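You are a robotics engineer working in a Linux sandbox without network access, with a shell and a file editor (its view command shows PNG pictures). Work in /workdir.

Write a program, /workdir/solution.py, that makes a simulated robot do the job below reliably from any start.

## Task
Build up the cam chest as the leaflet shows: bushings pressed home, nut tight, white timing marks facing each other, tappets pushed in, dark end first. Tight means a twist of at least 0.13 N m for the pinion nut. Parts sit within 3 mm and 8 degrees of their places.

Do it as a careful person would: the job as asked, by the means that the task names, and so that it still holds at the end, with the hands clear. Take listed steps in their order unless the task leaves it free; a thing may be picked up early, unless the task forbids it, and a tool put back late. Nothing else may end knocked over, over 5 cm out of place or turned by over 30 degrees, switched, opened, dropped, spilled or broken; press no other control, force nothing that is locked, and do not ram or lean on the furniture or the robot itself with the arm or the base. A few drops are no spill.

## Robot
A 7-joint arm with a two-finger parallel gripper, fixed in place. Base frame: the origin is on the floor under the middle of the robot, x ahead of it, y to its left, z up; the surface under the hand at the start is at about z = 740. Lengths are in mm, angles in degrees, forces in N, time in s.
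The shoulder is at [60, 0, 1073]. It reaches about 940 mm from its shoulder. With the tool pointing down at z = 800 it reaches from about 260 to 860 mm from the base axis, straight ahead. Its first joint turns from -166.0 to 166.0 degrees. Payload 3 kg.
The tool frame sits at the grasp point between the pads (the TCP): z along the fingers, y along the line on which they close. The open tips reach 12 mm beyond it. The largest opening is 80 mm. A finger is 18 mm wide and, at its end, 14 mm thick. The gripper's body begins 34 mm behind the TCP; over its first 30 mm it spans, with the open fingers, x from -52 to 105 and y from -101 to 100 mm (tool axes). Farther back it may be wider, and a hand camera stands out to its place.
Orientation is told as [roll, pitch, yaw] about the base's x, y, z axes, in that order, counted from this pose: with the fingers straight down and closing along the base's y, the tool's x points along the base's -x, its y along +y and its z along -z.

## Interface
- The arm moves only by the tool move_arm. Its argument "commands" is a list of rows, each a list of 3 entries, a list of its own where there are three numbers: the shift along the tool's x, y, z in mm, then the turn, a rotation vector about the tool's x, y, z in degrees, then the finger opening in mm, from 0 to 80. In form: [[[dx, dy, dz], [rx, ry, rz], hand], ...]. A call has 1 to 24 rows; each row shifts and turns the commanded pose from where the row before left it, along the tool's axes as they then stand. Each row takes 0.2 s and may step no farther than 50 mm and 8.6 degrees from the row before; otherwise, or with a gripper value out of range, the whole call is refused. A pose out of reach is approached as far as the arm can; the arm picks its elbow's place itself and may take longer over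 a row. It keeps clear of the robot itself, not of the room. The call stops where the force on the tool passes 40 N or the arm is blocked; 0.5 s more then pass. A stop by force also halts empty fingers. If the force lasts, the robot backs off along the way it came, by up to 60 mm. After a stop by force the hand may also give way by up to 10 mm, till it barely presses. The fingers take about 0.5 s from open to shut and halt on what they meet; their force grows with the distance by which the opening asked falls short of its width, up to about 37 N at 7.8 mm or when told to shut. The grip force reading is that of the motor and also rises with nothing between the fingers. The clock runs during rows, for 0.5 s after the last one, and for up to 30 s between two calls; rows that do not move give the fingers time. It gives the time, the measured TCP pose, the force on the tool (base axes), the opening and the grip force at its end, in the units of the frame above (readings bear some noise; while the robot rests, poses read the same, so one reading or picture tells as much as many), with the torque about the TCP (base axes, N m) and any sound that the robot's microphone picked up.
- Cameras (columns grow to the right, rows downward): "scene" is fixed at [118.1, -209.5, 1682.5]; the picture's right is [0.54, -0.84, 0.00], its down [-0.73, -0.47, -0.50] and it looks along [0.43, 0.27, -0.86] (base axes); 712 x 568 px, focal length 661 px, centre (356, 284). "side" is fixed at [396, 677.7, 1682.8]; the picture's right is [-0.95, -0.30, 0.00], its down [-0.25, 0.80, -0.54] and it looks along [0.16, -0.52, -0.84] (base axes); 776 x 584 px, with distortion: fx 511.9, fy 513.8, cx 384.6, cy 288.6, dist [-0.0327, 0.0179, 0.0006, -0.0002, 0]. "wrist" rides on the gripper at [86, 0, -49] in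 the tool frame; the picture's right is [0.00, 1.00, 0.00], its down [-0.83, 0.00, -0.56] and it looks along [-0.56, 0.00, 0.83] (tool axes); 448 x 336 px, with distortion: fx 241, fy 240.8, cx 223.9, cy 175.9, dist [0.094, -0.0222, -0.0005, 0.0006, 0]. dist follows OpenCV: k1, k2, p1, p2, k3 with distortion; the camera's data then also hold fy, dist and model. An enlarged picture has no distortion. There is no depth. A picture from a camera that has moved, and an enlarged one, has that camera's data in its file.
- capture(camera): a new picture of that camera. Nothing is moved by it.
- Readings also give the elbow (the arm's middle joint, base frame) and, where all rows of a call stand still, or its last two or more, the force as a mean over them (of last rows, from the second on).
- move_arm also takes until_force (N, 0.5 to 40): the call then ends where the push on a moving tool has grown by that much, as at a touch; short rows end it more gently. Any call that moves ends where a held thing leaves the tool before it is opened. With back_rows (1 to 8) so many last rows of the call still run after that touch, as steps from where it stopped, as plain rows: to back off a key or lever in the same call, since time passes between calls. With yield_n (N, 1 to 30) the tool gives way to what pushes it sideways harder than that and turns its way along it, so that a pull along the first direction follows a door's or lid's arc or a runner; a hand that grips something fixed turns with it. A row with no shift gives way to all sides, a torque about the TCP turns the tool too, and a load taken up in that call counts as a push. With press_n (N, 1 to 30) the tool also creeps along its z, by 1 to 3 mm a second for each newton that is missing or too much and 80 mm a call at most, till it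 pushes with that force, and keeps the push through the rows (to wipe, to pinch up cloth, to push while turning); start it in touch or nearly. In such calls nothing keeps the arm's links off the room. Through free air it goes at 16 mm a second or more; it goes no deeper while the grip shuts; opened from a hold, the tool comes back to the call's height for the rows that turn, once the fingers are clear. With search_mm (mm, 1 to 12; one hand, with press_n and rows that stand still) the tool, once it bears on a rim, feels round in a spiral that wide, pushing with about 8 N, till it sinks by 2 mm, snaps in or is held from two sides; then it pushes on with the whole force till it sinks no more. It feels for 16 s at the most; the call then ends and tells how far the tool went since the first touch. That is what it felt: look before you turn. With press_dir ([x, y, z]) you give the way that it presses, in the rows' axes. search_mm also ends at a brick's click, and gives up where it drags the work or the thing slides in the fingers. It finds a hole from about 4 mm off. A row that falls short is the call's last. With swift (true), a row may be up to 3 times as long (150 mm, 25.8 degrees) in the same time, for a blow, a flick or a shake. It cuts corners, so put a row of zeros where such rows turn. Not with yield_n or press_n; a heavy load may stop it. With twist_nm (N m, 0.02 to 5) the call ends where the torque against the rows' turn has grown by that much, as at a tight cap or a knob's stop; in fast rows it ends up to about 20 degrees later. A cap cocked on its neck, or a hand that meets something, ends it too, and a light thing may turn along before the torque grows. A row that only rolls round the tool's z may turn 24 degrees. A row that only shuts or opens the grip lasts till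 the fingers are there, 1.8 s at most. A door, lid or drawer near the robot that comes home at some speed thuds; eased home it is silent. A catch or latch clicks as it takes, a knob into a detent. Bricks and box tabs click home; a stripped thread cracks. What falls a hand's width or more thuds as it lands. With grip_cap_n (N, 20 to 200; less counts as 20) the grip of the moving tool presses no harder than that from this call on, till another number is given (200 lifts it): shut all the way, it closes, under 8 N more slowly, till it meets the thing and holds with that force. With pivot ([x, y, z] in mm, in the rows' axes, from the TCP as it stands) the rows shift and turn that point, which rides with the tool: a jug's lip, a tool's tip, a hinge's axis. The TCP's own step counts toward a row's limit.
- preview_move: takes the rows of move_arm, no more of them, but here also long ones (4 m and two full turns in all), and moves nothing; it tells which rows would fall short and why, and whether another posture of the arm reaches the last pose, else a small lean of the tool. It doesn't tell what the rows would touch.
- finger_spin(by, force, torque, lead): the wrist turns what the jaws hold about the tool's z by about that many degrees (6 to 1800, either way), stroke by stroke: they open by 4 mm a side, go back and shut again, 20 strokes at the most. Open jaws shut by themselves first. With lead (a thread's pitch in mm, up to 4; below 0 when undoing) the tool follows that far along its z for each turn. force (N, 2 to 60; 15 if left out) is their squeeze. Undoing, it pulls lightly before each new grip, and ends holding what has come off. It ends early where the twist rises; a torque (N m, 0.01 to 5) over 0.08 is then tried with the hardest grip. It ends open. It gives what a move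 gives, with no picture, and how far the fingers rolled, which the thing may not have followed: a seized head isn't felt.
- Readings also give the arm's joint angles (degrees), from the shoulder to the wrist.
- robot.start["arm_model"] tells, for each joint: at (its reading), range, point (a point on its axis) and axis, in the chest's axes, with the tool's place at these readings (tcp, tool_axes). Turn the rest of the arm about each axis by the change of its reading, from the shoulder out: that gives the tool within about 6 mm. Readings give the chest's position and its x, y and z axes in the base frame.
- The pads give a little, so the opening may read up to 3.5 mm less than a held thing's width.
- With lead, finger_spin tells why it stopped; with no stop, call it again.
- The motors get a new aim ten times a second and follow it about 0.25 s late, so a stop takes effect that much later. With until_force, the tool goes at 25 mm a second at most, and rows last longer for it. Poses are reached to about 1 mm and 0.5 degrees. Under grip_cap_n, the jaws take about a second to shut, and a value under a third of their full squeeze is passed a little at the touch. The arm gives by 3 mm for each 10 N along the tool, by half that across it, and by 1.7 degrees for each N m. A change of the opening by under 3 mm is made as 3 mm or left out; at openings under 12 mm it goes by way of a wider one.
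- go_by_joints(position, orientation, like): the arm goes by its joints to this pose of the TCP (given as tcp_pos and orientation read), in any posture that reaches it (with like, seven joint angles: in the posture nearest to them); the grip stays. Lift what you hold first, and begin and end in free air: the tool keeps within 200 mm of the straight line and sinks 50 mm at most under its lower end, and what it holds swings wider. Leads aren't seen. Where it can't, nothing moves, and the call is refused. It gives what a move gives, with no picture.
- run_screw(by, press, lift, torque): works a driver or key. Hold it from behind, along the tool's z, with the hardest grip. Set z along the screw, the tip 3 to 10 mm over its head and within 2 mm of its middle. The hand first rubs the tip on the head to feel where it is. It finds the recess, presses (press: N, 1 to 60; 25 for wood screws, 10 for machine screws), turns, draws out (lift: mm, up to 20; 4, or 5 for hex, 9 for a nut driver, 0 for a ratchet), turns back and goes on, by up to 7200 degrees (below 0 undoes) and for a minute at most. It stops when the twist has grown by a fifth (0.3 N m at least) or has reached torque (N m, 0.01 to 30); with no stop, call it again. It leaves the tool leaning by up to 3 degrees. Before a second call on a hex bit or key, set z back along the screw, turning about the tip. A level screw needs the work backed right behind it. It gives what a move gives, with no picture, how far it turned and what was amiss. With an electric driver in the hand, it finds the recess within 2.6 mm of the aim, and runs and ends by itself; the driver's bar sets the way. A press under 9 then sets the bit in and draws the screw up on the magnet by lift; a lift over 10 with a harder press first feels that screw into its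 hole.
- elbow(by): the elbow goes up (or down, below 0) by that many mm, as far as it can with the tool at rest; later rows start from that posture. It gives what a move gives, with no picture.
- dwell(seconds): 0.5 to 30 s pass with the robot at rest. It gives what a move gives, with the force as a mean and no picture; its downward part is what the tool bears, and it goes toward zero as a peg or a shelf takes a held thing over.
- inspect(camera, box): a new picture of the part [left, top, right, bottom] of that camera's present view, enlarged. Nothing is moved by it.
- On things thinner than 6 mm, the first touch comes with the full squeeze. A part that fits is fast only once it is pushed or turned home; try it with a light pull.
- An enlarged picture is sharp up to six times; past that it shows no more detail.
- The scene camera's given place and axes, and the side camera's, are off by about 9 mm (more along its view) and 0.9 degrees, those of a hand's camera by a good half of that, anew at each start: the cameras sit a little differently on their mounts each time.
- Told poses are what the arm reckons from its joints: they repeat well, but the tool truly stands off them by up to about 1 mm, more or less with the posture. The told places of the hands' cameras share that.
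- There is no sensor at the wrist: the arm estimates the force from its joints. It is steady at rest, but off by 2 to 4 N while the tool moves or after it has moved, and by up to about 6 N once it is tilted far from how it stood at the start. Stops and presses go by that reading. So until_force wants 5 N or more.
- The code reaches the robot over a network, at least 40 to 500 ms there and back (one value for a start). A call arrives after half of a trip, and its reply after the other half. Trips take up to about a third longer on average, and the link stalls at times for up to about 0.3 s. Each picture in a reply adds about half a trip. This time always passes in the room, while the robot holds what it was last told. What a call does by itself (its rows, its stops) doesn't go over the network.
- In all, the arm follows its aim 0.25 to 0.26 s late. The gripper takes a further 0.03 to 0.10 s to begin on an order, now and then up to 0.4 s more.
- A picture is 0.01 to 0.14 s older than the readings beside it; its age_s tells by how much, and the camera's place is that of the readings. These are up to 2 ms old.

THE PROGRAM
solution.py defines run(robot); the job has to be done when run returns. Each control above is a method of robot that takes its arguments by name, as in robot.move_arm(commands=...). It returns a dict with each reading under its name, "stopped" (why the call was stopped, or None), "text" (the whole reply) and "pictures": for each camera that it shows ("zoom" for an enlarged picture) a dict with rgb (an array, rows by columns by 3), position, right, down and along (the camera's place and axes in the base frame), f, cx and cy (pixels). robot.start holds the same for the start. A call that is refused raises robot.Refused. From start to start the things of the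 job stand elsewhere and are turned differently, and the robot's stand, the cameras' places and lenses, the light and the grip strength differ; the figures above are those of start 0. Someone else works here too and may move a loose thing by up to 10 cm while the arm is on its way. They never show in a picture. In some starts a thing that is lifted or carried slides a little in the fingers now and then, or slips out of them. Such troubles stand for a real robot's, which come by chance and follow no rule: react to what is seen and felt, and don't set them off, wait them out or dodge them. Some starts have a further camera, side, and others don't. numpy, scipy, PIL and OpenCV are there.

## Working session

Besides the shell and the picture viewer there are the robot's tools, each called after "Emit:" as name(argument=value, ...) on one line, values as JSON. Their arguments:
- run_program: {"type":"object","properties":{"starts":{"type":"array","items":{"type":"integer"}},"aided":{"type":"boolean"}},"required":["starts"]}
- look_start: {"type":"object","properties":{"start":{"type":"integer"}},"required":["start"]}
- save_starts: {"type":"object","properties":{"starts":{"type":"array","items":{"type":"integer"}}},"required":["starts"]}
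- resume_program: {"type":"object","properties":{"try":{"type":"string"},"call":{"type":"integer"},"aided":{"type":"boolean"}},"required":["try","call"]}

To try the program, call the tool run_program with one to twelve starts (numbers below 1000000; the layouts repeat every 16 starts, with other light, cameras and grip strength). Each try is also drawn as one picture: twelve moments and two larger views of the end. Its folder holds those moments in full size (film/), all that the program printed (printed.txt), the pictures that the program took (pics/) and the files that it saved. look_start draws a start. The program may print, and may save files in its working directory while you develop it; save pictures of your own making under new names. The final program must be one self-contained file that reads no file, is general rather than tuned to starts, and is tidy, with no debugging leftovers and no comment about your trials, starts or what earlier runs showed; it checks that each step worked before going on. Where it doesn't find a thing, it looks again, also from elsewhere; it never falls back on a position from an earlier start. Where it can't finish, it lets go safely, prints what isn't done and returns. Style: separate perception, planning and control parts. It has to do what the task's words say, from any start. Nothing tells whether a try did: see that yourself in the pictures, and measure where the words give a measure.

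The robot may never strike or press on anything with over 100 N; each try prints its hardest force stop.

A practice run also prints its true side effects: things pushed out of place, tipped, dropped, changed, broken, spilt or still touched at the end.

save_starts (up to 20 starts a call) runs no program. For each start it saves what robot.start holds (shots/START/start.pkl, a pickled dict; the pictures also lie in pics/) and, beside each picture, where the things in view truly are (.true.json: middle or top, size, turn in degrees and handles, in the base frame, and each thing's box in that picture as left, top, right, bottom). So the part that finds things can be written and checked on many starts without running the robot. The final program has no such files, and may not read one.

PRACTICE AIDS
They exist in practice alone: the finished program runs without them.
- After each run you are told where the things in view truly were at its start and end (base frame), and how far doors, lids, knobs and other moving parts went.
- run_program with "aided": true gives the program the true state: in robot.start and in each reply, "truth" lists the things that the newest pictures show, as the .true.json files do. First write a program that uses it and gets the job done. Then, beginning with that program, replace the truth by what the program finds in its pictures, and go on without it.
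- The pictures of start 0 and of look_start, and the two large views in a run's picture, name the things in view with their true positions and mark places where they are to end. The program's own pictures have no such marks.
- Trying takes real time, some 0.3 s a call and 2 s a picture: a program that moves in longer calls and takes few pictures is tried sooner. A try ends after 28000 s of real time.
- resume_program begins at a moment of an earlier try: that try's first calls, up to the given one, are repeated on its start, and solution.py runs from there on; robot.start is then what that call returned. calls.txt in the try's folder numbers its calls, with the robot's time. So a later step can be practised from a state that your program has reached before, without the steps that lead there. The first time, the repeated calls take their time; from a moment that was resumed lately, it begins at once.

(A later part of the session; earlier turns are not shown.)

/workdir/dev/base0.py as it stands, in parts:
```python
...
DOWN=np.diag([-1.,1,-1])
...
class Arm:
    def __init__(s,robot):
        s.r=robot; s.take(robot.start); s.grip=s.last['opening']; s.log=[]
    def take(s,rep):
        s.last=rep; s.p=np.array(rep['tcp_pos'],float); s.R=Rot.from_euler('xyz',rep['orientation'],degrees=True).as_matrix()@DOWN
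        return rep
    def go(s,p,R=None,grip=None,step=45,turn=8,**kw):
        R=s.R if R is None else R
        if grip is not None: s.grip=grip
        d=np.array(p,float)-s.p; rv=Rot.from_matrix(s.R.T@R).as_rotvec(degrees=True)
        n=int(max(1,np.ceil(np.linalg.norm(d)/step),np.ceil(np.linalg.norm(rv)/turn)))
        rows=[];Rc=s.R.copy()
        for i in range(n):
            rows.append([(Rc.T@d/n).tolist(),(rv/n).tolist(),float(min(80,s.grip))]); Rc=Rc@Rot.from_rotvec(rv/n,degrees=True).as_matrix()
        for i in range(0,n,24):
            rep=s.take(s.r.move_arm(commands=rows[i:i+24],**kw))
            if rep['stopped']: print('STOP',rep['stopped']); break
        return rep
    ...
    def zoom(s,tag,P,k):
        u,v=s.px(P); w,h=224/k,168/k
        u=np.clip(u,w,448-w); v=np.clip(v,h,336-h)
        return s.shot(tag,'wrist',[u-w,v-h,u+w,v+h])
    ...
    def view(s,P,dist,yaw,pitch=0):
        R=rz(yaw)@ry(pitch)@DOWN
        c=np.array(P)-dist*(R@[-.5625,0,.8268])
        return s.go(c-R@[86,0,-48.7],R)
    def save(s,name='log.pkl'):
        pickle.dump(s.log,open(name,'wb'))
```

```bash
cd /workdir; cut -c1-520 runs/004_start1/printed.txt; ls runs/004_start1 runs/004_start1/pics | tr '\n' ' '
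```

```text
/workdir/runs/004_start1 2 ['Refused', 'start']
1.6331589221954346 clock: 2.8
tcp_pos: [450.3, 49.6, 1000.1]
orientation: [0.1, 0.0, -0.1]
contact_force: [0.1, 0.1, 0.8]
moment: [0.03, -0.05, 0.12]
opening: 79.9
finger_force: 0.0
joint angles: [27.7, -22.7, -20.8, 152.2, -10.3, 49.6, 15.2]
elbow: [29.1, -50.1, 1393.9]
joints allow a turn about the tool's z of: [110.0, -260.0]
chest position: [-0.1, 0.0, 1072.9]
chest axes: [[1.0, 0.0, 0.0], [0.0, 1.0, 0.0], [0.0, 0.0, 1.0]] ['stopped', 'text', 'clock', 'tcp_pos', 'orientation', 'contact_force', 'moment', 'opening', 'finger_force', 'joint angles', 'elbow', "joints allow a turn about the tool's z of", 'chest position', 'chest axes', 'truth', 'pictures'] []
[{'name': 'red cam gear', 'centre': [794.0, 343.0, 776.0], 'size': [59.0, 59.0, 72.0], 'yaw': -145.0, 'tilt': 0, 'foot_top_z': [740.0, 812.0]}, {'name': 'yellow cam gear', 'centre': [556.0, 488.0, 776.0], 'size': [59.0, 59.0, 72.0], 'yaw': -129.0, 'tilt': 0, 'foot_top_z': [740.0, 812.0]}, {'name': 'green cam gear', 'centre': [488.0, 51.0, 776.0], 'size': [59.0, 59.0, 72.0], 'yaw': 120.0, 'tilt': 0, 'foot_top_z': [740.0, 812.0]}, {'name': 'blue cam gear', 'centre': [363.0, 390.0, 776.0], 'size': [59.0, 59.0, 72.0], 
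0.8801589012145996 4.3 [450.1, 50.4, 999.9] [0.1, 0.0, -0.1] [0.3, 0.2, 1.0]
0.49367260932922363 5.1 [450.1, 50.4, 999.9] [0.1, 0.0, -0.1] [0.3, 0.1, 0.9]
0.6568403244018555 5.9 [450.1, 50.4, 999.9] [0.1, 0.0, -0.1] [0.3, 0.2, 1.0]
0.46979737281799316 6.8 [450.1, 50.4, 999.9] [0.1, 0.0, -0.1] [0.4, 0.1, 0.9]
7.6 [450.1, 50.4, 999.9] [0.1, 0.0, -0.1] [0.4, 0.2, 0.8]
8.4 [450.1, 50.4, 999.9] [0.1, 0.0, -0.1] [0.3, 0.2, 0.9]
9.2 [448.9, 50.1, 1000.1] [0.1, 0.0, -0.1] [0.4, 0.1, 0.3]
10.0 [449.0, 50.1, 1000.1] [0.1, 0.0, -0.1] [0.4, 0.1, 0.1]
0.40491294860839844 taken ['stopped', 'text', 'taken', 'truth', 'pictures']
0.3431525230407715 1.03 times; it has an f, cx and cy of its own ['stopped', 'text', '1.03 times; it has an f, cx and cy of its own', 'truth', 'pictures'] {'position': array([ 363.1,   49.9, 1048.9]), 'right': array([6.0e-04, 1.0e+00, 2.2e-03]), 'down': array([ 0.8268, -0.0018,  0.5624]), 'along': array([ 0.5624,  0.0016, -0.8268]), 'f': 247.6, 'cx': 224.1, 'cy': 173.5, 'age_s': 0.029} (333, 448, 3)
0.4193270206451416 2.99 times; it has an f, cx and cy of its own {'position': array([ 363.1,   49.9, 1048.9]), 'right': array([6.0e-04, 1.0e+00, 2.2e-03]), 'down': array([ 0.8268, -0.0018,  0.5624]), 'along': array([ 0.5624,  0.0016, -0.8268]), 'f': 721.2, 'cx': 243.7, 'cy': 89.9, 'age_s': 0.033} (333, 448, 3)
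0.31607890129089355 2.28 times; it has an f, cx and cy of its own {'position': array([ 363.1,   49.9, 1048.9]), 'right': array([6.0e-04, 1.0e+00, 2.3e-03]), 'down': array([ 0.8268, -0.0019,  0.5624]), 'along': array([ 0.5624,  0.0016, -0.8268]), 'f': 549.6, 'cx': 276.3, 'cy': 280.9, 'age_s': 0.038} (333, 448, 3)
{'stopped': None, 'text': 'would fall short: row 1 (row 1: the arm is stretched; short by 90.0 mm and 0.0 degrees; no clear posture reaches the last pose from here)', 'would fall short': 'row 1 (row 1: the arm is stretched; short by 90.0 mm and 0.0 degrees; no clear posture reaches the last pose from here)', 'truth': [{'name': 'red cam gear', 'centre': [794.0, 343.0, 776.0], 'size': [59.0, 59.0, 72.0], 'yaw': -145.0, 'tilt': 0, 'foot_top_z': [740.0, 812.0]}, {'name': 'yellow cam gear', 'centre': [556.0, 488.0, 776.
{'stopped': None, 'text': 'would fall short: row 1 (row 1: joint 2, 7 at its end (1 is at the shoulder); short by 1.0 mm and 3.0 degrees; another posture of the arm reaches the last pose)', 'would fall short': 'row 1 (row 1: joint 2, 7 at its end (1 is at the shoulder); short by 1.0 mm and 3.0 degrees; another posture of the arm reaches the last pose)', 'truth': [{'name': 'red cam gear', 'centre': [794.0, 343.0, 776.0], 'size': [59.0, 59.0, 72.0], 'yaw': -145.0, 'tilt': 0, 'foot_top_z': [740.0, 812.0]}, {'name': 'y
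[24.6, -9.9, -27.0, 163.2, -11.0, 25.8, 7.6] [420.8, -0.2, 880.3] [-0.3, -0.1, 0.3] [-0.6, -0.8, 0.0]
[34.7, -11.1, -38.3, 163.3, -15.9, 26.1, -48.9] [419.6, 0.8, 879.9] [-0.2, 0.0, 60.2] [-0.1, -0.1, 0.8]
[42.6, -12.5, -47.3, 162.9, -20.4, 27.0, -105.6] [420.1, 0.1, 880.1] [-0.1, 0.0, 119.9] [0.8, -0.1, -0.2]
[53.7, -15.8, -60.3, 162.1, -28.4, 29.2, -160.1] [419.9, -0.6, 880.1] [-0.2, -0.3, 179.8] [-0.1, -0.1, -0.4]
runs/004_start1: calls.txt film film.png log.pkl pics printed.txt solution.py  runs/004_start1/pics: 000_scene.json 000_scene.png 000_side.json 000_side.png 000_wrist.json 000_wrist.png 011_wrist.json 011_wrist.png 012_zoom.json 012_zoom.png 014_zoom.json 014_zoom.png 015_zoom.json 015_zoom.png 020_zoom.json 020_zoom.png 021_zoom.json 021_zoom.png 024_zoom.json 024_zoom.png 025_zoom.json 025_zoom.png 027_zoom.json 027_zoom.png 028_zoom.json 028_zoom.png 031_zoom.json 031_zoom.png 032_zoom.json 032_zoom.png 033_wrist.json 033_wrist.png 
```

```bash
cd /workdir; cat > dev/mont.py <<'E'
import sys, glob, pickle
import numpy as np, cv2
from PIL import Image
def mont(ims,cols,out,scale=1.0,labels=None):
    W=max(i.shape[1] for i in ims);H=max(i.shape[0] for i in ims)
    rows=(len(ims)+cols-1)//cols
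    M=np.zeros((rows*H,cols*W,3),np.uint8)
    for j,i in enumerate(ims):
        if i.ndim==2: i=np.dstack([i]*3)
        y,x=(j//cols)*H,(j%cols)*W
        M[y:y+i.shape[0],x:x+i.shape[1]]=i
        if labels: cv2.putText(M,str(labels[j]),(x+3,y+int(13/scale)),0,0.42/scale,(0,255,255),max(1,int(round(1/scale))))
    if scale!=1: M=cv2.resize(M,None,fx=scale,fy=scale,interpolation=cv2.INTER_AREA if scale<1 else cv2.INTER_CUBIC)
    Image.fromarray(M).save(out)
if __name__=='__main__':
    out,cols,scale=sys.argv[1],int(sys.argv[2]),float(sys.argv[3])
    fs=sys.argv[4:]
    mont([np.array(Image.open(f).convert('RGB')) for f in fs],cols,out,scale,[f.split('/')[-1][:-4] for f in fs])
E
python3 dev/mont.py pics/t.png 4 0.55 runs/004_start1/pics/0[23]*_zoom.png
```

```text
(no output)
```

View /workdir/pics/t.png

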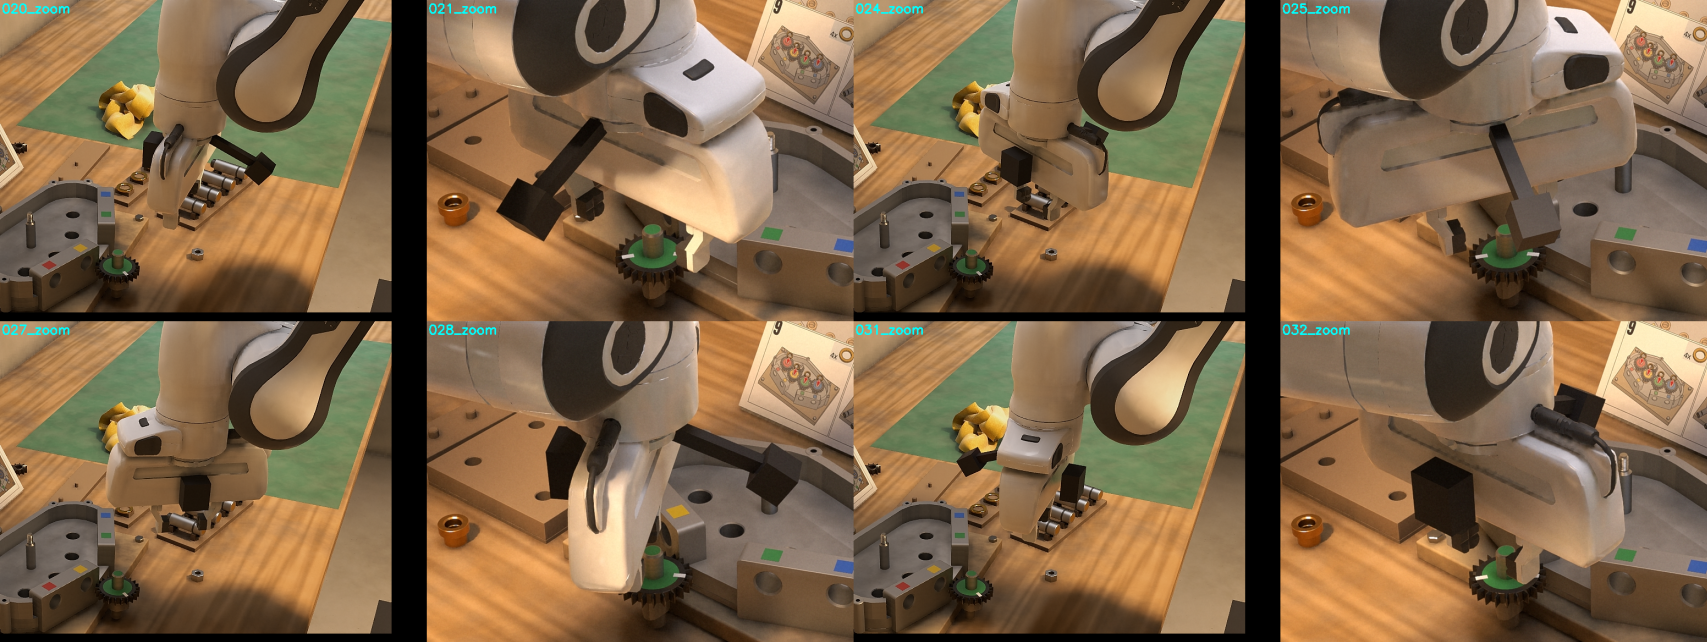

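```bash
cd /workdir; python3 - <<'E'
s=open('dev/base0.py').read()
s=s.replace("s.grip=s.last['opening']; s.log=[]","s.grip=s.last['opening']; s.log=[]; s.pc=s.p.copy(); s.Rc=s.R.copy()")
s=s.replace("R=s.R if R is None else R","R=s.Rc if R is None else R")
s=s.replace("d=np.array(p,float)-s.p; rv=Rot.from_matrix(s.R.T@R)","d=np.array(p,float)-s.pc; rv=Rot.from_matrix(s.Rc.T@R)")
s=s.replace("rows=[];Rc=s.R.copy()","rows=[];Rc=s.Rc.copy(); s.pc=np.array(p,float); s.Rc=R.copy()")
s=s.replace("if rep['stopped']: print('STOP',rep['stopped']); break","if rep['stopped']: print('STOP',rep['stopped']); s.pc=s.p.copy(); s.Rc=s.R.copy(); break")
s=s.replace("        return s.go(c-R@[86,0,-48.7],R)","        rep=s.go(c-R@[86,0,-48.7],R); s.take(s.r.dwell(seconds=0.5)); print('view',yaw,pitch,(s.p-s.pc).round(1),s.last['joint angles']); return rep")
open('dev/base0.py','w').write(s)
E
cat dev/base0.py > solution.py; cat >> solution.py <<'E'
def run(robot):
    a=Arm(robot)
    C=np.array([595,50,770.])
    a.go([450,50,1000],DOWN)
    for yaw,pitch,dist in [(0,0,280),(-45,0,260),(-90,0,260),(-90,20,300),(0,25,300),(0,-25,260),(45,0,240),(90,0,260),(90,25,280),(135,0,260),(180,0,250),(180,30,300)]:
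        a.view(C,dist,yaw,pitch)
        a.zoom('chest',C,1.0); a.zoom('chest',C,1.8)
        for dy in (-80,0,80):
            for dx in (-40,40):
                a.zoom('chest',C+[dx,dy,0],4)
    a.view(C,300,90,0)
    for tag,P in [('yellow',[473,156,785]),('blue',[455,285,763]),('red',[596,278,790]),('green',[680,372,785]),('bush',[394,430,750])]:
        for yaw,pitch,dist in [(90,0,190),(0,0,190),(0,30,200),(-50,-30,230)]:
            a.view(P,dist,yaw,pitch); a.zoom(tag,P,3 if tag!='bush' else 6); a.zoom(tag+'w',P,1)
        a.go(a.pc+[0,0,60])
    a.view(C,300,0,0)
    for tag,P,k in [('pinion',[440,-195,745],6),('tappet',[521,-187,768],3),('shim',[616,-228,757],5),('nut',[727,-265,745],6),('worm',[793,-171,755],6)]:
        for yaw,pitch,dist in [(-90,0,190),(0,0,190),(-90,30,200),(0,-30,230)]:
            if tag=='worm' and yaw==-90: yaw=60
            a.view(P,dist,yaw,pitch); a.zoom(tag,P,k); a.zoom(tag+'w',P,1)
        a.go(a.pc+[0,0,60])
    a.go([450,50,1000],DOWN)
    for g in (80,50,25,12,0):
        a.go(a.pc,grip=g); a.take(robot.dwell(seconds=1)); print(g,a.last['opening'],a.last['finger_force']); a.zoom('fing',a.p,1); a.zoom('fing',a.p,3)
    a.save()
E
```

```text
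(no output)
```

Emit:
run_program(starts=[0], aided=true)

```text
start 0: the program ran to its end; ended at 283 s after 316 calls; force stops 9, the hardest at 111 N; side effects: none; picture: runs/005_start0/film.png
truly, at the start (base frame, mm): red cam gear middle [596.0, 278.0, 781.0], turned -45.0 degrees; yellow cam gear middle [473.0, 156.0, 776.0], turned -32.0 degrees; green cam gear middle [680.0, 372.0, 776.0], turned -14.0 degrees; blue cam gear middle [455.0, 285.0, 763.0], turned -122.0 degrees; oil pump worm middle [793.0, -171.0, 755.0], turned -21.0 degrees; pinion gear middle [440.0, -195.0, 745.0], turned -166.0 degrees; tappet middle [514.0, -142.0, 768.0], turned -81.0 degrees; brass shim middle [616.0, -136.0, 757.0], turned -90.0 degrees; tappet middle [521.0, -187.0, 768.0], turned -81.0 degrees; brass shim middle [616.0, -182.0, 757.0], turned -90.0 degrees; tappet middle [528.0, -233.0, 768.0], turned -81.0 degrees; brass shim middle [616.0, -228.0, 757.0], turned -90.0 degrees; tappet middle [535.0, -278.0, 768.0], turned -81.0 degrees; brass shim middle [616.0, -274.0, 757.0], turned -90.0 degrees; bronze bushing middle [586.0, 560.0, 750.0], turned -21.0 degrees; bronze bushing middle [394.0, 430.0, 750.0], turned 93.0 degrees
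truly, at the end (base frame, mm): red cam gear middle [489.0, 314.0, 781.0], turned -63.0 degrees; yellow cam gear middle [473.0, 156.0, 776.0], turned -33.0 degrees; green cam gear middle [680.0, 372.0, 776.0], turned -14.0 degrees; blue cam gear middle [452.0, 204.0, 764.0], turned 63.0 degrees; oil pump worm middle [793.0, -171.0, 755.0], turned -21.0 degrees; pinion gear middle [440.0, -195.0, 745.0], turned -166.0 degrees; tappet middle [514.0, -142.0, 768.0], turned -81.0 degrees; brass shim middle [616.0, -136.0, 757.0], turned -90.0 degrees; tappet middle [521.0, -187.0, 768.0], turned -81.0 degrees; brass shim middle [616.0, -182.0, 757.0], turned -90.0 degrees; tappet middle [528.0, -233.0, 768.0], turned -81.0 degrees; brass shim middle [616.0, -228.0, 757.0], turned -90.0 degrees; tappet middle [535.0, -278.0, 768.0], turned -81.0 degrees; brass shim middle [616.0, -274.0, 757.0], turned -90.0 degrees; bronze bushing middle [586.0, 560.0, 750.0], turned -21.0 degrees; bronze bushing middle [378.0, 431.0, 750.0], turned 85.0 degrees
 the force on the tool passed its limit at 45 N (the readings are from after the stop); the commanded pose is now the measured one
view -90 0 [-0.8  1.2 -0.2] [155.7, -86.4, -105.3, 83.4, -59.3, 85.7, 45.2]
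STOP stopped in row 2: the force on the tool passed its limit at 49 N (the readings are from after the stop); the commanded pose is now the measured one
view 0 0 [-0.2  0.5  0.1] [154.8, -85.9, -105.1, 85.1, -59.6, 85.3, 44.7]
STOP stopped in row 2: the force on the tool passed its limit at 40 N (the readings are from after the stop); the commanded pose is now the measured one
view -90 30 [ 0.1 -0.1  0. ] [153.5, -85.4, -104.9, 86.8, -59.3, 84.9, 46.1]
STOP stopped in row 3: the force on the tool passed its limit at 49 N (the readings are from after the stop); the commanded pose is now the measured one
view 0 -30 [ 0.3  0.  -0.1] [153.6, -66.7, -118.7, 97.7, -43.9, 69.2, 40.3]
view -90 0 [ 0.2 -0.2 -1. ] [94.5, -23.1, -117.0, 137.6, -35.9, 36.8, 95.5]
view 0 0 [ 0.2 -0.3 -0.4] [78.2, -37.2, -104.3, 137.8, -54.1, 46.1, 14.2]
view -90 30 [ 0.3 -0.1 -0.4] [84.5, -41.5, -115.3, 123.1, -14.1, 55.2, 67.9]
view 0 -30 [-0.1  0.2 -0.4] [95.6, -10.5, -145.1, 164.0, -55.1, -20.9, 5.2]
view -90 0 [-166.7   16.3   50.1] [120.0, -7.1, -159.6, 137.4, -139.4, -17.5, 119.8]
view 0 0 [-133.3   11.3   57.6] [107.2, -12.1, -142.5, 128.8, -164.3, -19.1, 55.6]
view -90 30 [-152.3   48.4   54.5] [128.9, -10.8, -163.0, 126.8, -164.6, -22.3, 69.9]
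view 0 -30 [-16.  -10.2  70.4] [104.9, -26.3, -142.1, 113.9, -163.4, -32.7, 29.8]
STOP stopped in row 12: the force on the tool passed its limit at 40 N (the readings are from after the stop); the commanded pose is now the measured one
view -90 0 [0.1 0.  0. ] [106.0, -27.2, -121.1, 142.6, -119.7, 28.8, 75.5]
STOP stopped in row 2: the force on the tool passed its limit at 40 N (the readings are from after the stop); the commanded pose is now the measured one
view 0 0 [0.2 0.  0.1] [106.1, -27.8, -122.1, 141.3, -116.0, 27.6, 71.4]
view -90 30 [ 0.6 -0.1 -0.1] [123.0, -72.5, -126.4, 55.8, -23.9, 81.2, 70.3]
view 0 -30 [ 1.3  0.1 -0.3] [93.6, -51.2, -126.5, 119.8, -79.5, 15.4, 23.2]
view 60 0 [ 0.7 -0.   0.6] [129.0, -69.3, -118.5, 70.6, -59.7, 72.2, -50.5]
view 0 0 [0.8 0.  0.3] [129.8, -63.4, -124.1, 76.6, -53.6, 67.3, 10.8]
view 60 30 [-0.1 -0.3  0.2] [164.0, -81.4, -125.2, 26.6, -79.0, 100.4, -54.9]
view 0 -30 [ 0.8 -0.5  0.1] [95.4, -70.7, -109.8, 115.0, -98.9, 38.4, 37.2]
80 80.0 0.0
50 50.1 0.1
25 25.0 0.0
12 12.0 0.0
0 0.0 28.6
```

```bash
cd /workdir; cut -c1-130 runs/005_start0/printed.txt | head -48
```

```text
view 0 0 [-0.3  0.   0.4] [33.0, -4.1, -26.9, 142.3, -2.9, 41.4, 8.1]
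view -45 0 [-0.4  0.3 -0.3] [34.2, 3.9, -23.4, 136.2, 2.3, 40.2, 54.1]
view -90 0 [-0.4 -0.2 -0.2] [39.0, 11.5, -27.7, 127.1, 7.9, 43.0, 96.1]
view -90 20 [-0.7  0.  -0.3] [29.2, 5.3, -28.1, 126.7, 28.8, 51.9, 72.3]
view 0 25 [-0.6 -0.1 -0.2] [22.2, 20.8, -19.9, 102.1, 7.9, 83.7, -0.6]
view 0 -25 [-0.1 -0.1  0.1] [113.4, 36.3, -88.4, 157.0, 96.2, 23.1, -59.1]
view 45 0 [ 0.   0.3 -0.5] [82.7, 37.0, -81.7, 133.4, 49.1, 52.2, -77.1]
view 90 0 [0.3 0.1 0. ] [70.5, 29.7, -73.9, 127.0, 38.0, 51.0, -117.1]
view 90 25 [-0.2  0.   0.4] [88.9, 46.3, -82.1, 123.2, 25.7, 56.2, -97.1]
view 135 0 [-0.5 -0.4  0.2] [56.8, 27.6, -59.2, 119.0, 31.2, 50.5, -155.2]
view 180 0 [-0.2 -0.2 -0.4] [50.4, 25.8, -48.0, 116.5, 25.7, 48.5, -192.2]
view 180 30 [-0.1  0.2 -0.3] [56.8, -8.6, -57.4, 148.9, -47.0, 8.4, -137.2]
view 90 0 [ 0.2  0.5 -0.4] [51.5, 9.6, -55.6, 127.7, 10.8, 47.3, -101.0]
view 90 0 [ 0.   0.6 -0.5] [63.2, -0.4, -45.1, 149.9, -0.7, 30.3, -71.2]
view 0 0 [ 0.3  0.4 -0.8] [58.7, -2.5, -37.4, 152.1, -3.1, 29.7, 24.1]
view 0 30 [ 0.  -0.2 -0.6] [49.6, 22.1, -35.2, 118.6, 19.7, 74.7, 2.6]
view -50 -30 [-0.2  0.  -0. ] [136.2, 43.9, -82.7, 151.3, 27.2, 33.0, 79.0]
view 90 0 [ 0.6  0.2 -0.5] [142.7, -24.9, -112.6, 139.9, -40.1, 36.9, -28.2]
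view 0 0 [-0.   0.1 -0.1] [148.1, -21.1, -114.5, 141.5, -35.0, 34.5, 61.9]
view 0 30 [ 0.3  0.1 -0.1] [154.6, -44.4, -119.9, 112.0, -21.8, 72.2, 47.1]
view -50 -30 [ 32.3 -25.5   4.6] [163.8, -28.8, -117.0, 131.8, -52.0, 52.1, 118.7]
view 90 0 [ 50.8  28.2 -73.5] [155.2, -74.8, -110.4, 85.2, -54.1, 78.4, -53.8]
view 0 0 [ 48.1  22.5 -64. ] [158.4, -63.6, -119.1, 91.3, -42.0, 70.2, 34.2]
view 0 30 [ 13.1  28.3 -73.6] [163.8, -87.6, -98.7, 66.5, -60.2, 100.0, 35.6]
STOP stopped in row 9: the force on the tool passed its limit at 65 N (the readings are from after the stop); the commanded pose i
view -50 -30 [ 0.5  2.3 -1.8] [149.9, -89.1, -94.5, 116.9, -106.3, 89.7, 115.5]
view 90 0 [-0.7  1.   0.6] [160.1, -83.9, -92.7, 82.4, -84.1, 87.2, -27.3]
view 0 0 [0.1 0.8 0.7] [160.9, -82.9, -93.4, 84.8, -83.3, 86.1, 65.5]
view 0 30 [-47.9  -0.7  -4. ] [163.5, -84.7, -91.8, 78.8, -81.5, 90.0, 62.8]
view -50 -30 [  4.9 -32.5 -25.5] [163.8, -96.6, -88.7, 100.9, -125.6, 98.0, 114.6]
view 90 0 [ 39.9 -96.9 -35.5] [132.9, -79.5, -100.9, 138.1, -98.1, 66.9, -17.0]
STOP stopped in row 5: the force on the tool passed its limit at 42 N (the readings are from after the stop); the commanded pose i
view 0 0 [0.3 0.4 0.8] [133.9, -79.8, -100.4, 138.5, -98.7, 68.0, 6.3]
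view 0 30 [2.3 0.4 0.5] [161.6, -83.2, -97.3, 100.9, -54.4, 86.7, 78.9]
view -50 -30 [ 73.1 -55.6  10.7] [163.8, -91.3, -90.1, 109.3, -78.5, 92.3, 110.4]
STOP stopped in row 8: the force on the tool passed its limit at 111 N (the readings are from after the stop); the commanded pose 
view 0 0 [-0.7  0.6  0.1] [156.2, -86.9, -105.3, 82.4, -59.2, 86.0, 44.9]
STOP stopped in row 2: the force on the tool passed its limit at 45 N (the readings are from after the stop); the commanded pose i
view -90 0 [-0.8  1.2 -0.2] [155.7, -86.4, -105.3, 83.4, -59.3, 85.7, 45.2]
STOP stopped in row 2: the force on the tool passed its limit at 49 N (the readings are from after the stop); the commanded pose i
view 0 0 [-0.2  0.5  0.1] [154.8, -85.9, -105.1, 85.1, -59.6, 85.3, 44.7]
STOP stopped in row 2: the force on the tool passed its limit at 40 N (the readings are from after the stop); the commanded pose i
view -90 30 [ 0.1 -0.1  0. ] [153.5, -85.4, -104.9, 86.8, -59.3, 84.9, 46.1]
STOP stopped in row 3: the force on the tool passed its limit at 49 N (the readings are from after the stop); the commanded pose i
view 0 -30 [ 0.3  0.  -0.1] [153.6, -66.7, -118.7, 97.7, -43.9, 69.2, 40.3]
view -90 0 [ 0.2 -0.2 -1. ] [94.5, -23.1, -117.0, 137.6, -35.9, 36.8, 95.5]
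view 0 0 [ 0.2 -0.3 -0.4] [78.2, -37.2, -104.3, 137.8, -54.1, 46.1, 14.2]
view -90 30 [ 0.3 -0.1 -0.4] [84.5, -41.5, -115.3, 123.1, -14.1, 55.2, 67.9]
```

View /workdir/runs/005_start0/film.png

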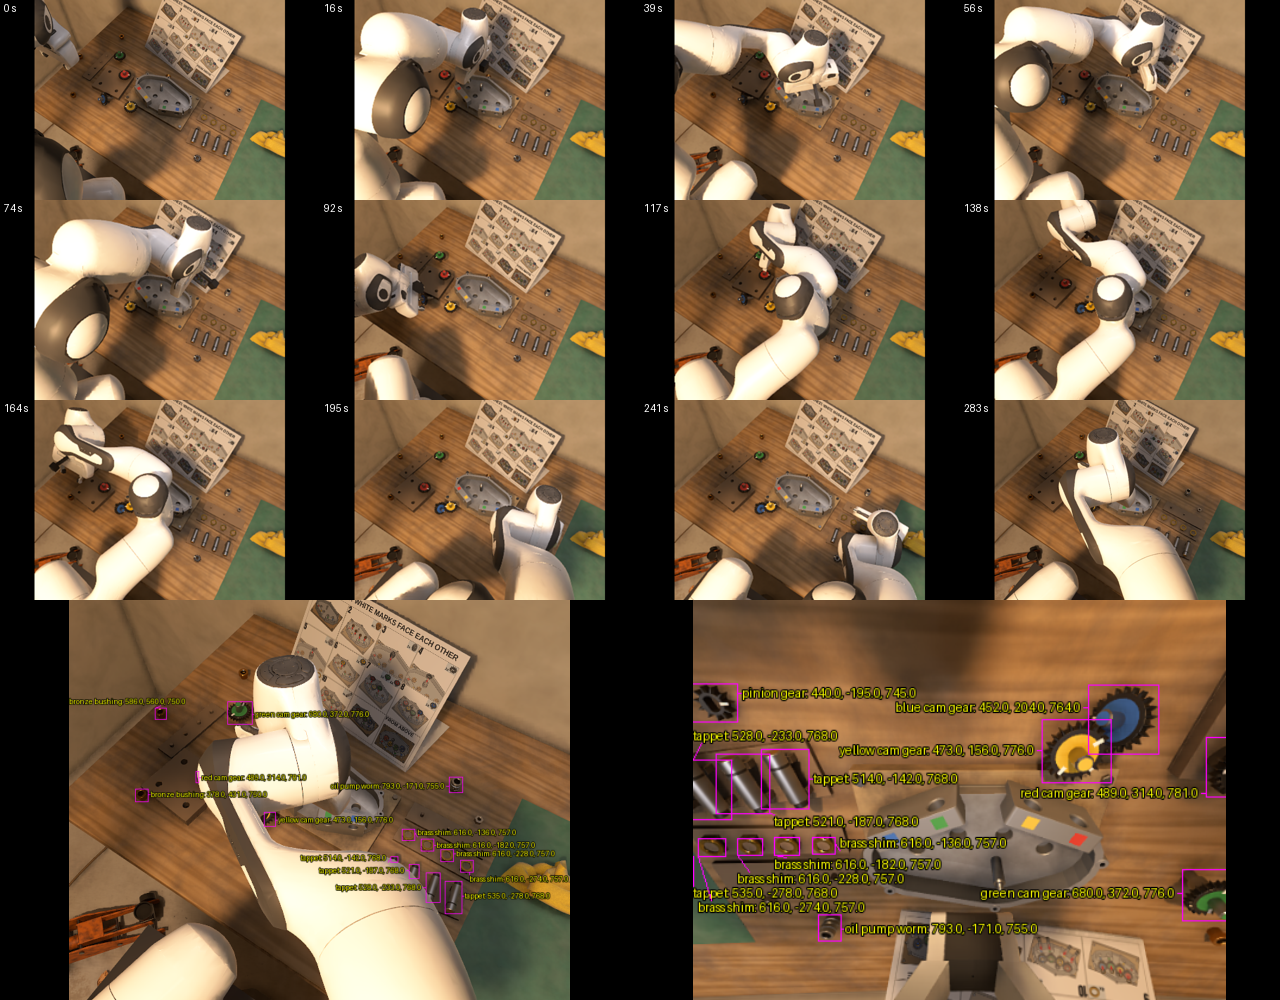

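```bash
cd /workdir
python3 - <<'E'
import sys; sys.path.insert(0,'dev')
from mont import *
L=pickle.load(open('runs/005_start0/log.pkl','rb'))
mont([L[i*8+1]['pic']['rgb'] for i in range(12)],4,'pics/t.png',0.9,list(range(12)))
idx=[i for i,l in enumerate(L) if l['tag'] in('yellow','blue')][:7]+[i for i,l in enumerate(L) if l['tag'] in('tappet','worm')]+[i for i,l in enumerate(L) if l['tag']=='nut'][2:]+[i for i,l in enumerate(L) if l['tag']=='fing'][4:7]
mont([L[i]['pic']['rgb'] for i in idx],4,'pics/t2.png',0.9,idx)
E
```

```text
(no output)
```

View /workdir/pics/t.png

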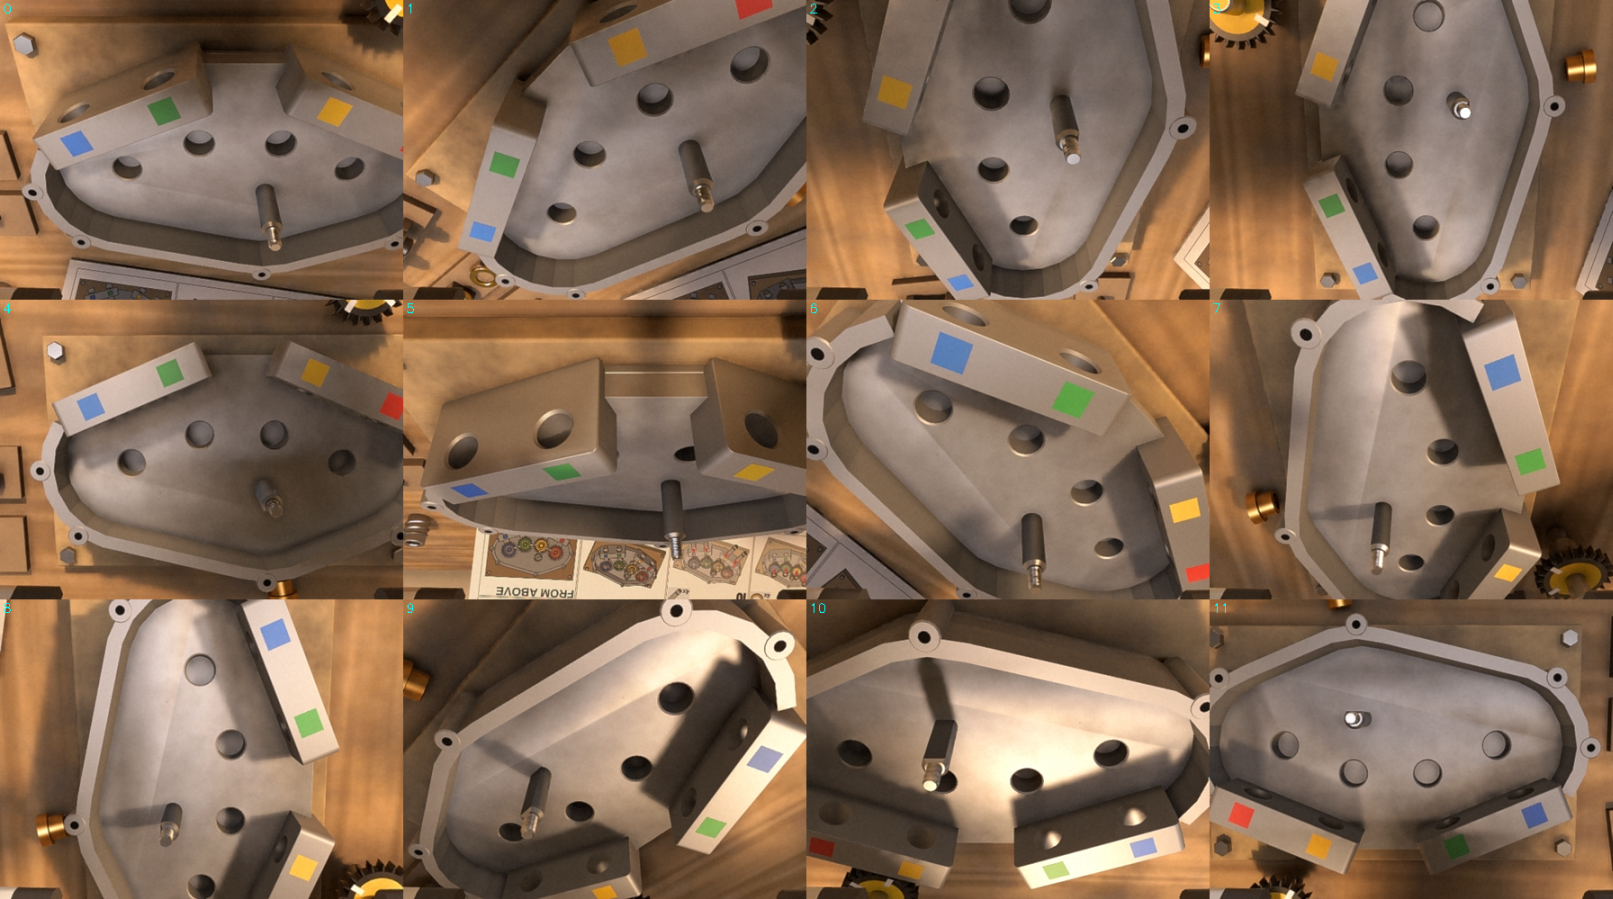

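View /workdir/pics/t2.png

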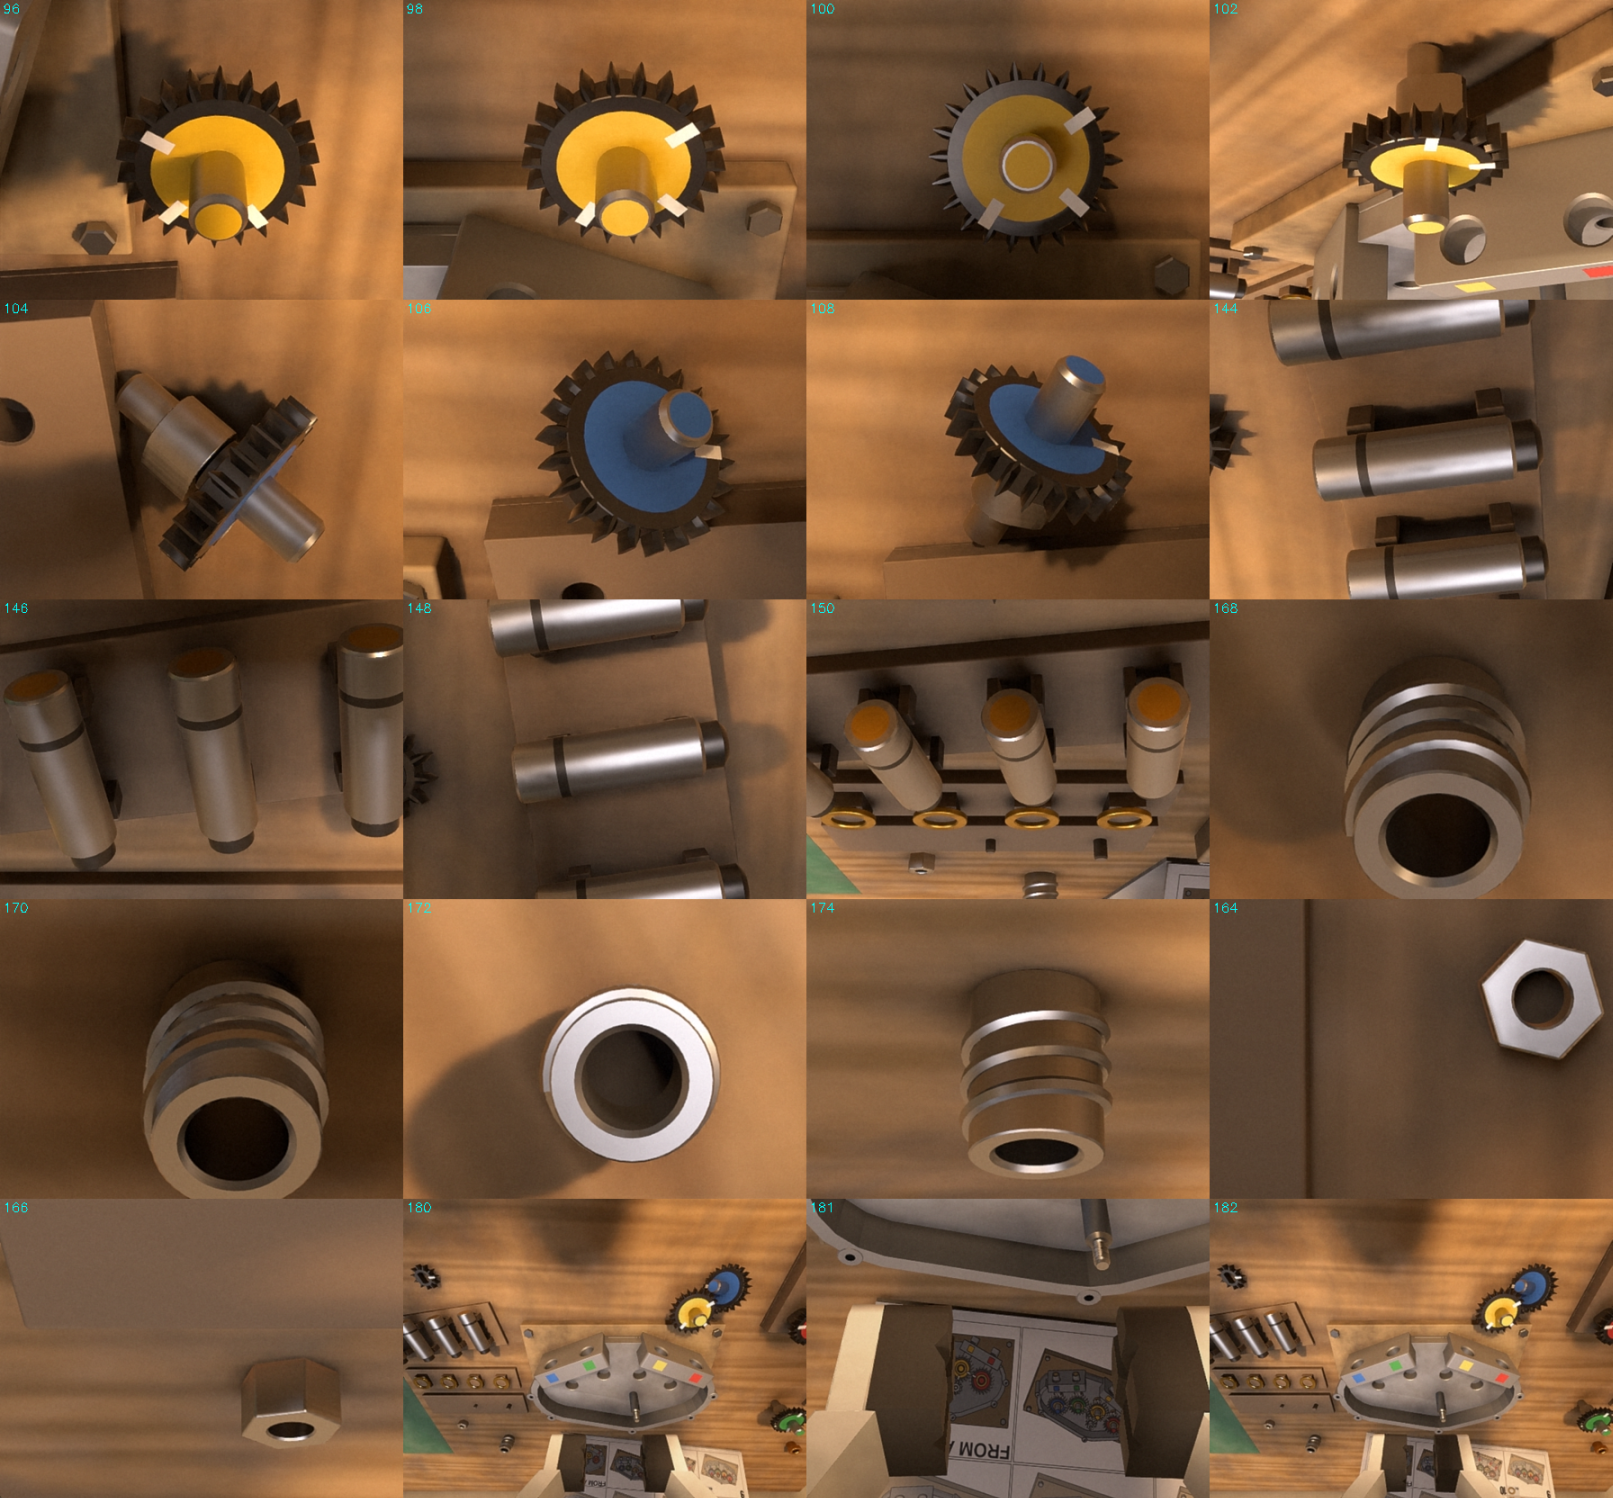

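```bash
cd /workdir; cat > dev/meas.py <<'E'
import numpy as np, cv2, pickle
from scipy.spatial.transform import Rotation as Rot
from scipy.optimize import least_squares
from mont import mont
def rz(a): return Rot.from_euler('z',a,degrees=True).as_matrix()
class V:
    def __init__(s,pic):
        s.rgb=pic['rgb']; s.img=cv2.GaussianBlur(s.rgb.astype(np.float32),(0,0),0.7)
        s.c0=np.array(pic['position'],float); A=np.array([pic['right'],pic['down'],pic['along']]); u,_,vt=np.linalg.svd(A); s.A0=u@vt
        s.f0=pic['f']; s.cc=np.array([pic['cx'],pic['cy']])-0.5; s.set(np.zeros(7))
    def set(s,d):
        s.A=Rot.from_rotvec(d[3:6],degrees=True).as_matrix().T@s.A0; s.c=s.c0+s.A0.T@d[:3]; s.f=s.f0*(1+(d[6] if len(d)>6 else 0)/100); return s
    def proj(s,P):
        v=(np.asarray(P)-s.c)@s.A.T; return s.cc+s.f*v[...,:2]/v[...,2:]
    def ray(s,uv):
        r=np.append((np.array(uv)-s.cc)/s.f,1)@s.A; return r/np.linalg.norm(r)
    def onz(s,uv,z):
        r=s.ray(uv); return s.c+r*(z-s.c[2])/r[2]
    def ortho(s,o,ex,ey,W,H,res):
        u,v=np.meshgrid(np.arange(W),np.arange(H)); P=np.array(o)+res*(u[...,None]*np.array(ex)+v[...,None]*np.array(ey))
        uv=s.proj(P).astype(np.float32); return cv2.remap(s.rgb,uv[...,0],uv[...,1],cv2.INTER_CUBIC)
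def tri(rays):
    M=sum(np.eye(3)-np.outer(r,r) for c,r in rays); b=sum((np.eye(3)-np.outer(r,r))@c for c,r in rays); return np.linalg.solve(M,b)
def circle(c,r,n=40,ex=(1,0,0),ey=(0,1,0),a0=0,a1=360):
    a=np.radians(a0+(a1-a0)*(np.arange(n)+.5)/n)[:,None]; ex=np.array(ex,float);ey=np.array(ey,float)
    return np.array(c)+r*(np.cos(a)*ex+np.sin(a)*ey), -np.sin(a)*ex+np.cos(a)*ey
def seg(a,b,n=8,m=0.12):
    a=np.array(a,float);b=np.array(b,float);t=np.linspace(m,1-m,n)[:,None]; return a+(b-a)*t, np.tile((b-a)/np.linalg.norm(b-a),(n,1))
def cat(L): return np.vstack([l[0] for l in L]),np.vstack([l[1] for l in L])
def search(v,P,T,sig):
    uv=v.proj(P); t=v.proj(P+0.05*T)-uv; t/=np.linalg.norm(t,axis=1)[:,None]+1e-12; n=np.c_[-t[:,1],t[:,0]]
    L=int(3*sig+2); o=np.arange(-L,L+0.1,0.5); q=(uv[:,None]+o[None,:,None]*n[:,None]).astype(np.float32)
    pr=sum(cv2.remap(v.img,(q[...,0]+k*t[:,:1]).astype(np.float32),(q[...,1]+k*t[:,1:]).astype(np.float32),cv2.INTER_LINEAR,borderMode=cv2.BORDER_REPLICATE) for k in(-1,0,1))/3
    g=np.linalg.norm(pr[:,2:]-pr[:,:-2],axis=2); o=o[1:-1]
    pk=np.zeros_like(g); pk[:,1:-1]=(g[:,1:-1]>=g[:,:-2])&(g[:,1:-1]>g[:,2:])
    sc=pk*g**2/(g**2+12**2)*np.exp(-o**2/2/sig**2); k=np.clip(sc.argmax(1),1,len(o)-2); i=np.arange(len(k))
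    d=o[k]+0.25*(g[i,k-1]-g[i,k+1])/np.minimum(g[i,k-1]-2*g[i,k]+g[i,k+1],-1e-6)
    H,W=v.rgb.shape[:2]; ok=(uv[:,0]>3)&(uv[:,0]<W-4)&(uv[:,1]>3)&(uv[:,1]<H-4)
    w=sc[i,k]*ok
    return uv+np.where(w>0,d,0)[:,None]*n,n,w
def fit(model,par,free,views,sigs,setcam=True,verbose=True):
    """model(par,view)->P,T,vis ; sigs in mm"""
    par=dict(par)
    def cam(p,v):
        if setcam: v.set(np.array([p[k] for k in 'h0 h1 h2 h3 h4 h5 hf'.split()]))
    for sig in sigs:
        obs=[]
        for v in views:
            cam(par,v); P,T,vis=model(par,v); sc=v.f/np.linalg.norm(P.mean(0)-v.c)
            q,n,w=search(v,P,T,max(0.8,sig*sc)); obs.append((q,n,np.sqrt(w*vis)/np.hypot(1,sc*0.3),sc))
        def res(x):
            p=dict(par); p.update(zip(free,x)); r=[]
            for v,(q,n,w,sc) in zip(views,obs):
                cam(p,v); r.append(((v.proj(model(p,v)[0])-q)*n).sum(1)*w)
            return np.concatenate(r+[0.02*(x-x0)])
        x0=np.array([par[k] for k in free],float); r0=res(x0)
        J=np.array([(res(x0+1e-3*e)-r0)/1e-3 for e in np.eye(len(x0))]).T
        x=x0-np.linalg.lstsq(J,r0,rcond=None)[0]; par.update(zip(free,x)); r=res(x)
        if verbose: print(sig,'rms',np.sqrt((r**2).sum()/sum((o[2]**2).sum() for o in obs)).round(3),end='; ')
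    return par
def draw(v,P,vis=None,im=None,k=1,col=(0,255,0)):
    im=cv2.resize(v.rgb,None,fx=k,fy=k,interpolation=cv2.INTER_CUBIC) if im is None else im
    uv=(v.proj(P if vis is None else P[vis>0])+.5)*k-.5
    for u,w in uv:
        if 0<=u<im.shape[1]-1 and 0<=w<im.shape[0]-1: im[int(round(w)),int(round(u))]=col
    return im
def show(p,keys=None): print({k:round(float(p[k]),2) for k in (keys or p)})
E
cat > dev/m1.py <<'E'
from meas import *
L=pickle.load(open('../runs/005_start0/log.pkl','rb'))
Vs=[V(l['pic']) for l in L[:96]]
def px(i,x,y): return (Vs[i*8+1].c,Vs[i*8+1].ray([x/0.9-448*(i%4),y/0.9-333*(i//4)]))
pts=dict(blue=[(0,76,143),(4,90,406),(11,1535,815),(7,1502,371),(3,1365,272)],green=[(0,163,111),(4,169,373),(11,1455,846),(7,1530,462),(3,1331,205)],
yellow=[(0,333,111),(4,315,372),(11,1318,846),(3,1324,67)],red=[(4,392,406),(11,1240,815),(6,1198,572)],
bb=[(0,127,167),(4,131,461),(11,1496,744),(7,1408,376),(3,1426,227)],bg=[(0,199,142),(4,199,434),(11,1427,773),(7,1442,451)],by=[(0,279,142),(4,274,434),(11,1353,773),(7,1439,514)],br=[(0,349,168),(4,341,461),(11,1284,744)],
tip=[(0,274,245),(3,1465,113),(11,1350,718),(10,930,786),(7,1378,569)],
k1=[(0,32,192),(4,39,470),(11,1591,747),(7,1305,334)],k2=[(0,80,242),(4,78,536),(11,1557,677)],k3=[(0,261,274),(4,266,583),(11,1356,624),(3,1554,106)],k4=[(0,394,244),(11,1219,678)],
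tb=[(0,76,111),(5,462,451)],tg=[(0,160,78),(5,554,429),(6,1078,361)],bolt=[(0,24,45),(4,56,351),(11,1563,846)],bolt2=[(4,67,555),(11,1570,637)])
for k,l in pts.items(): print(k,tri([px(*a) for a in l]).round(1))
E
cd dev; python3 m1.py
```

```text
blue [558.3 -24.1 819.5]
green [537.6  26.1 820.2]
yellow [538.2 115.6 820.9]
red [556.3 164.9 820.5]
bb [601.1  -6.  784.1]
bg [578.7  44.5 784.5]
by [578.6  98.3 784.4]
br [599.8 148.3 786.5]
tip [619.3  88.8 837.2]
k1 [607.7 -53.6 827.1]
k2 [645.5 -36.9 814.1]
k3 [681.2  91.2 812.8]
k4 [643.1 178.7 813.8]
tb [548.8 -24.4 798.5]
tg [525.8  25.9 799.5]
bolt [520.3 -61.2 769.4]
bolt2 [673.3 -55.5 790.3]
```

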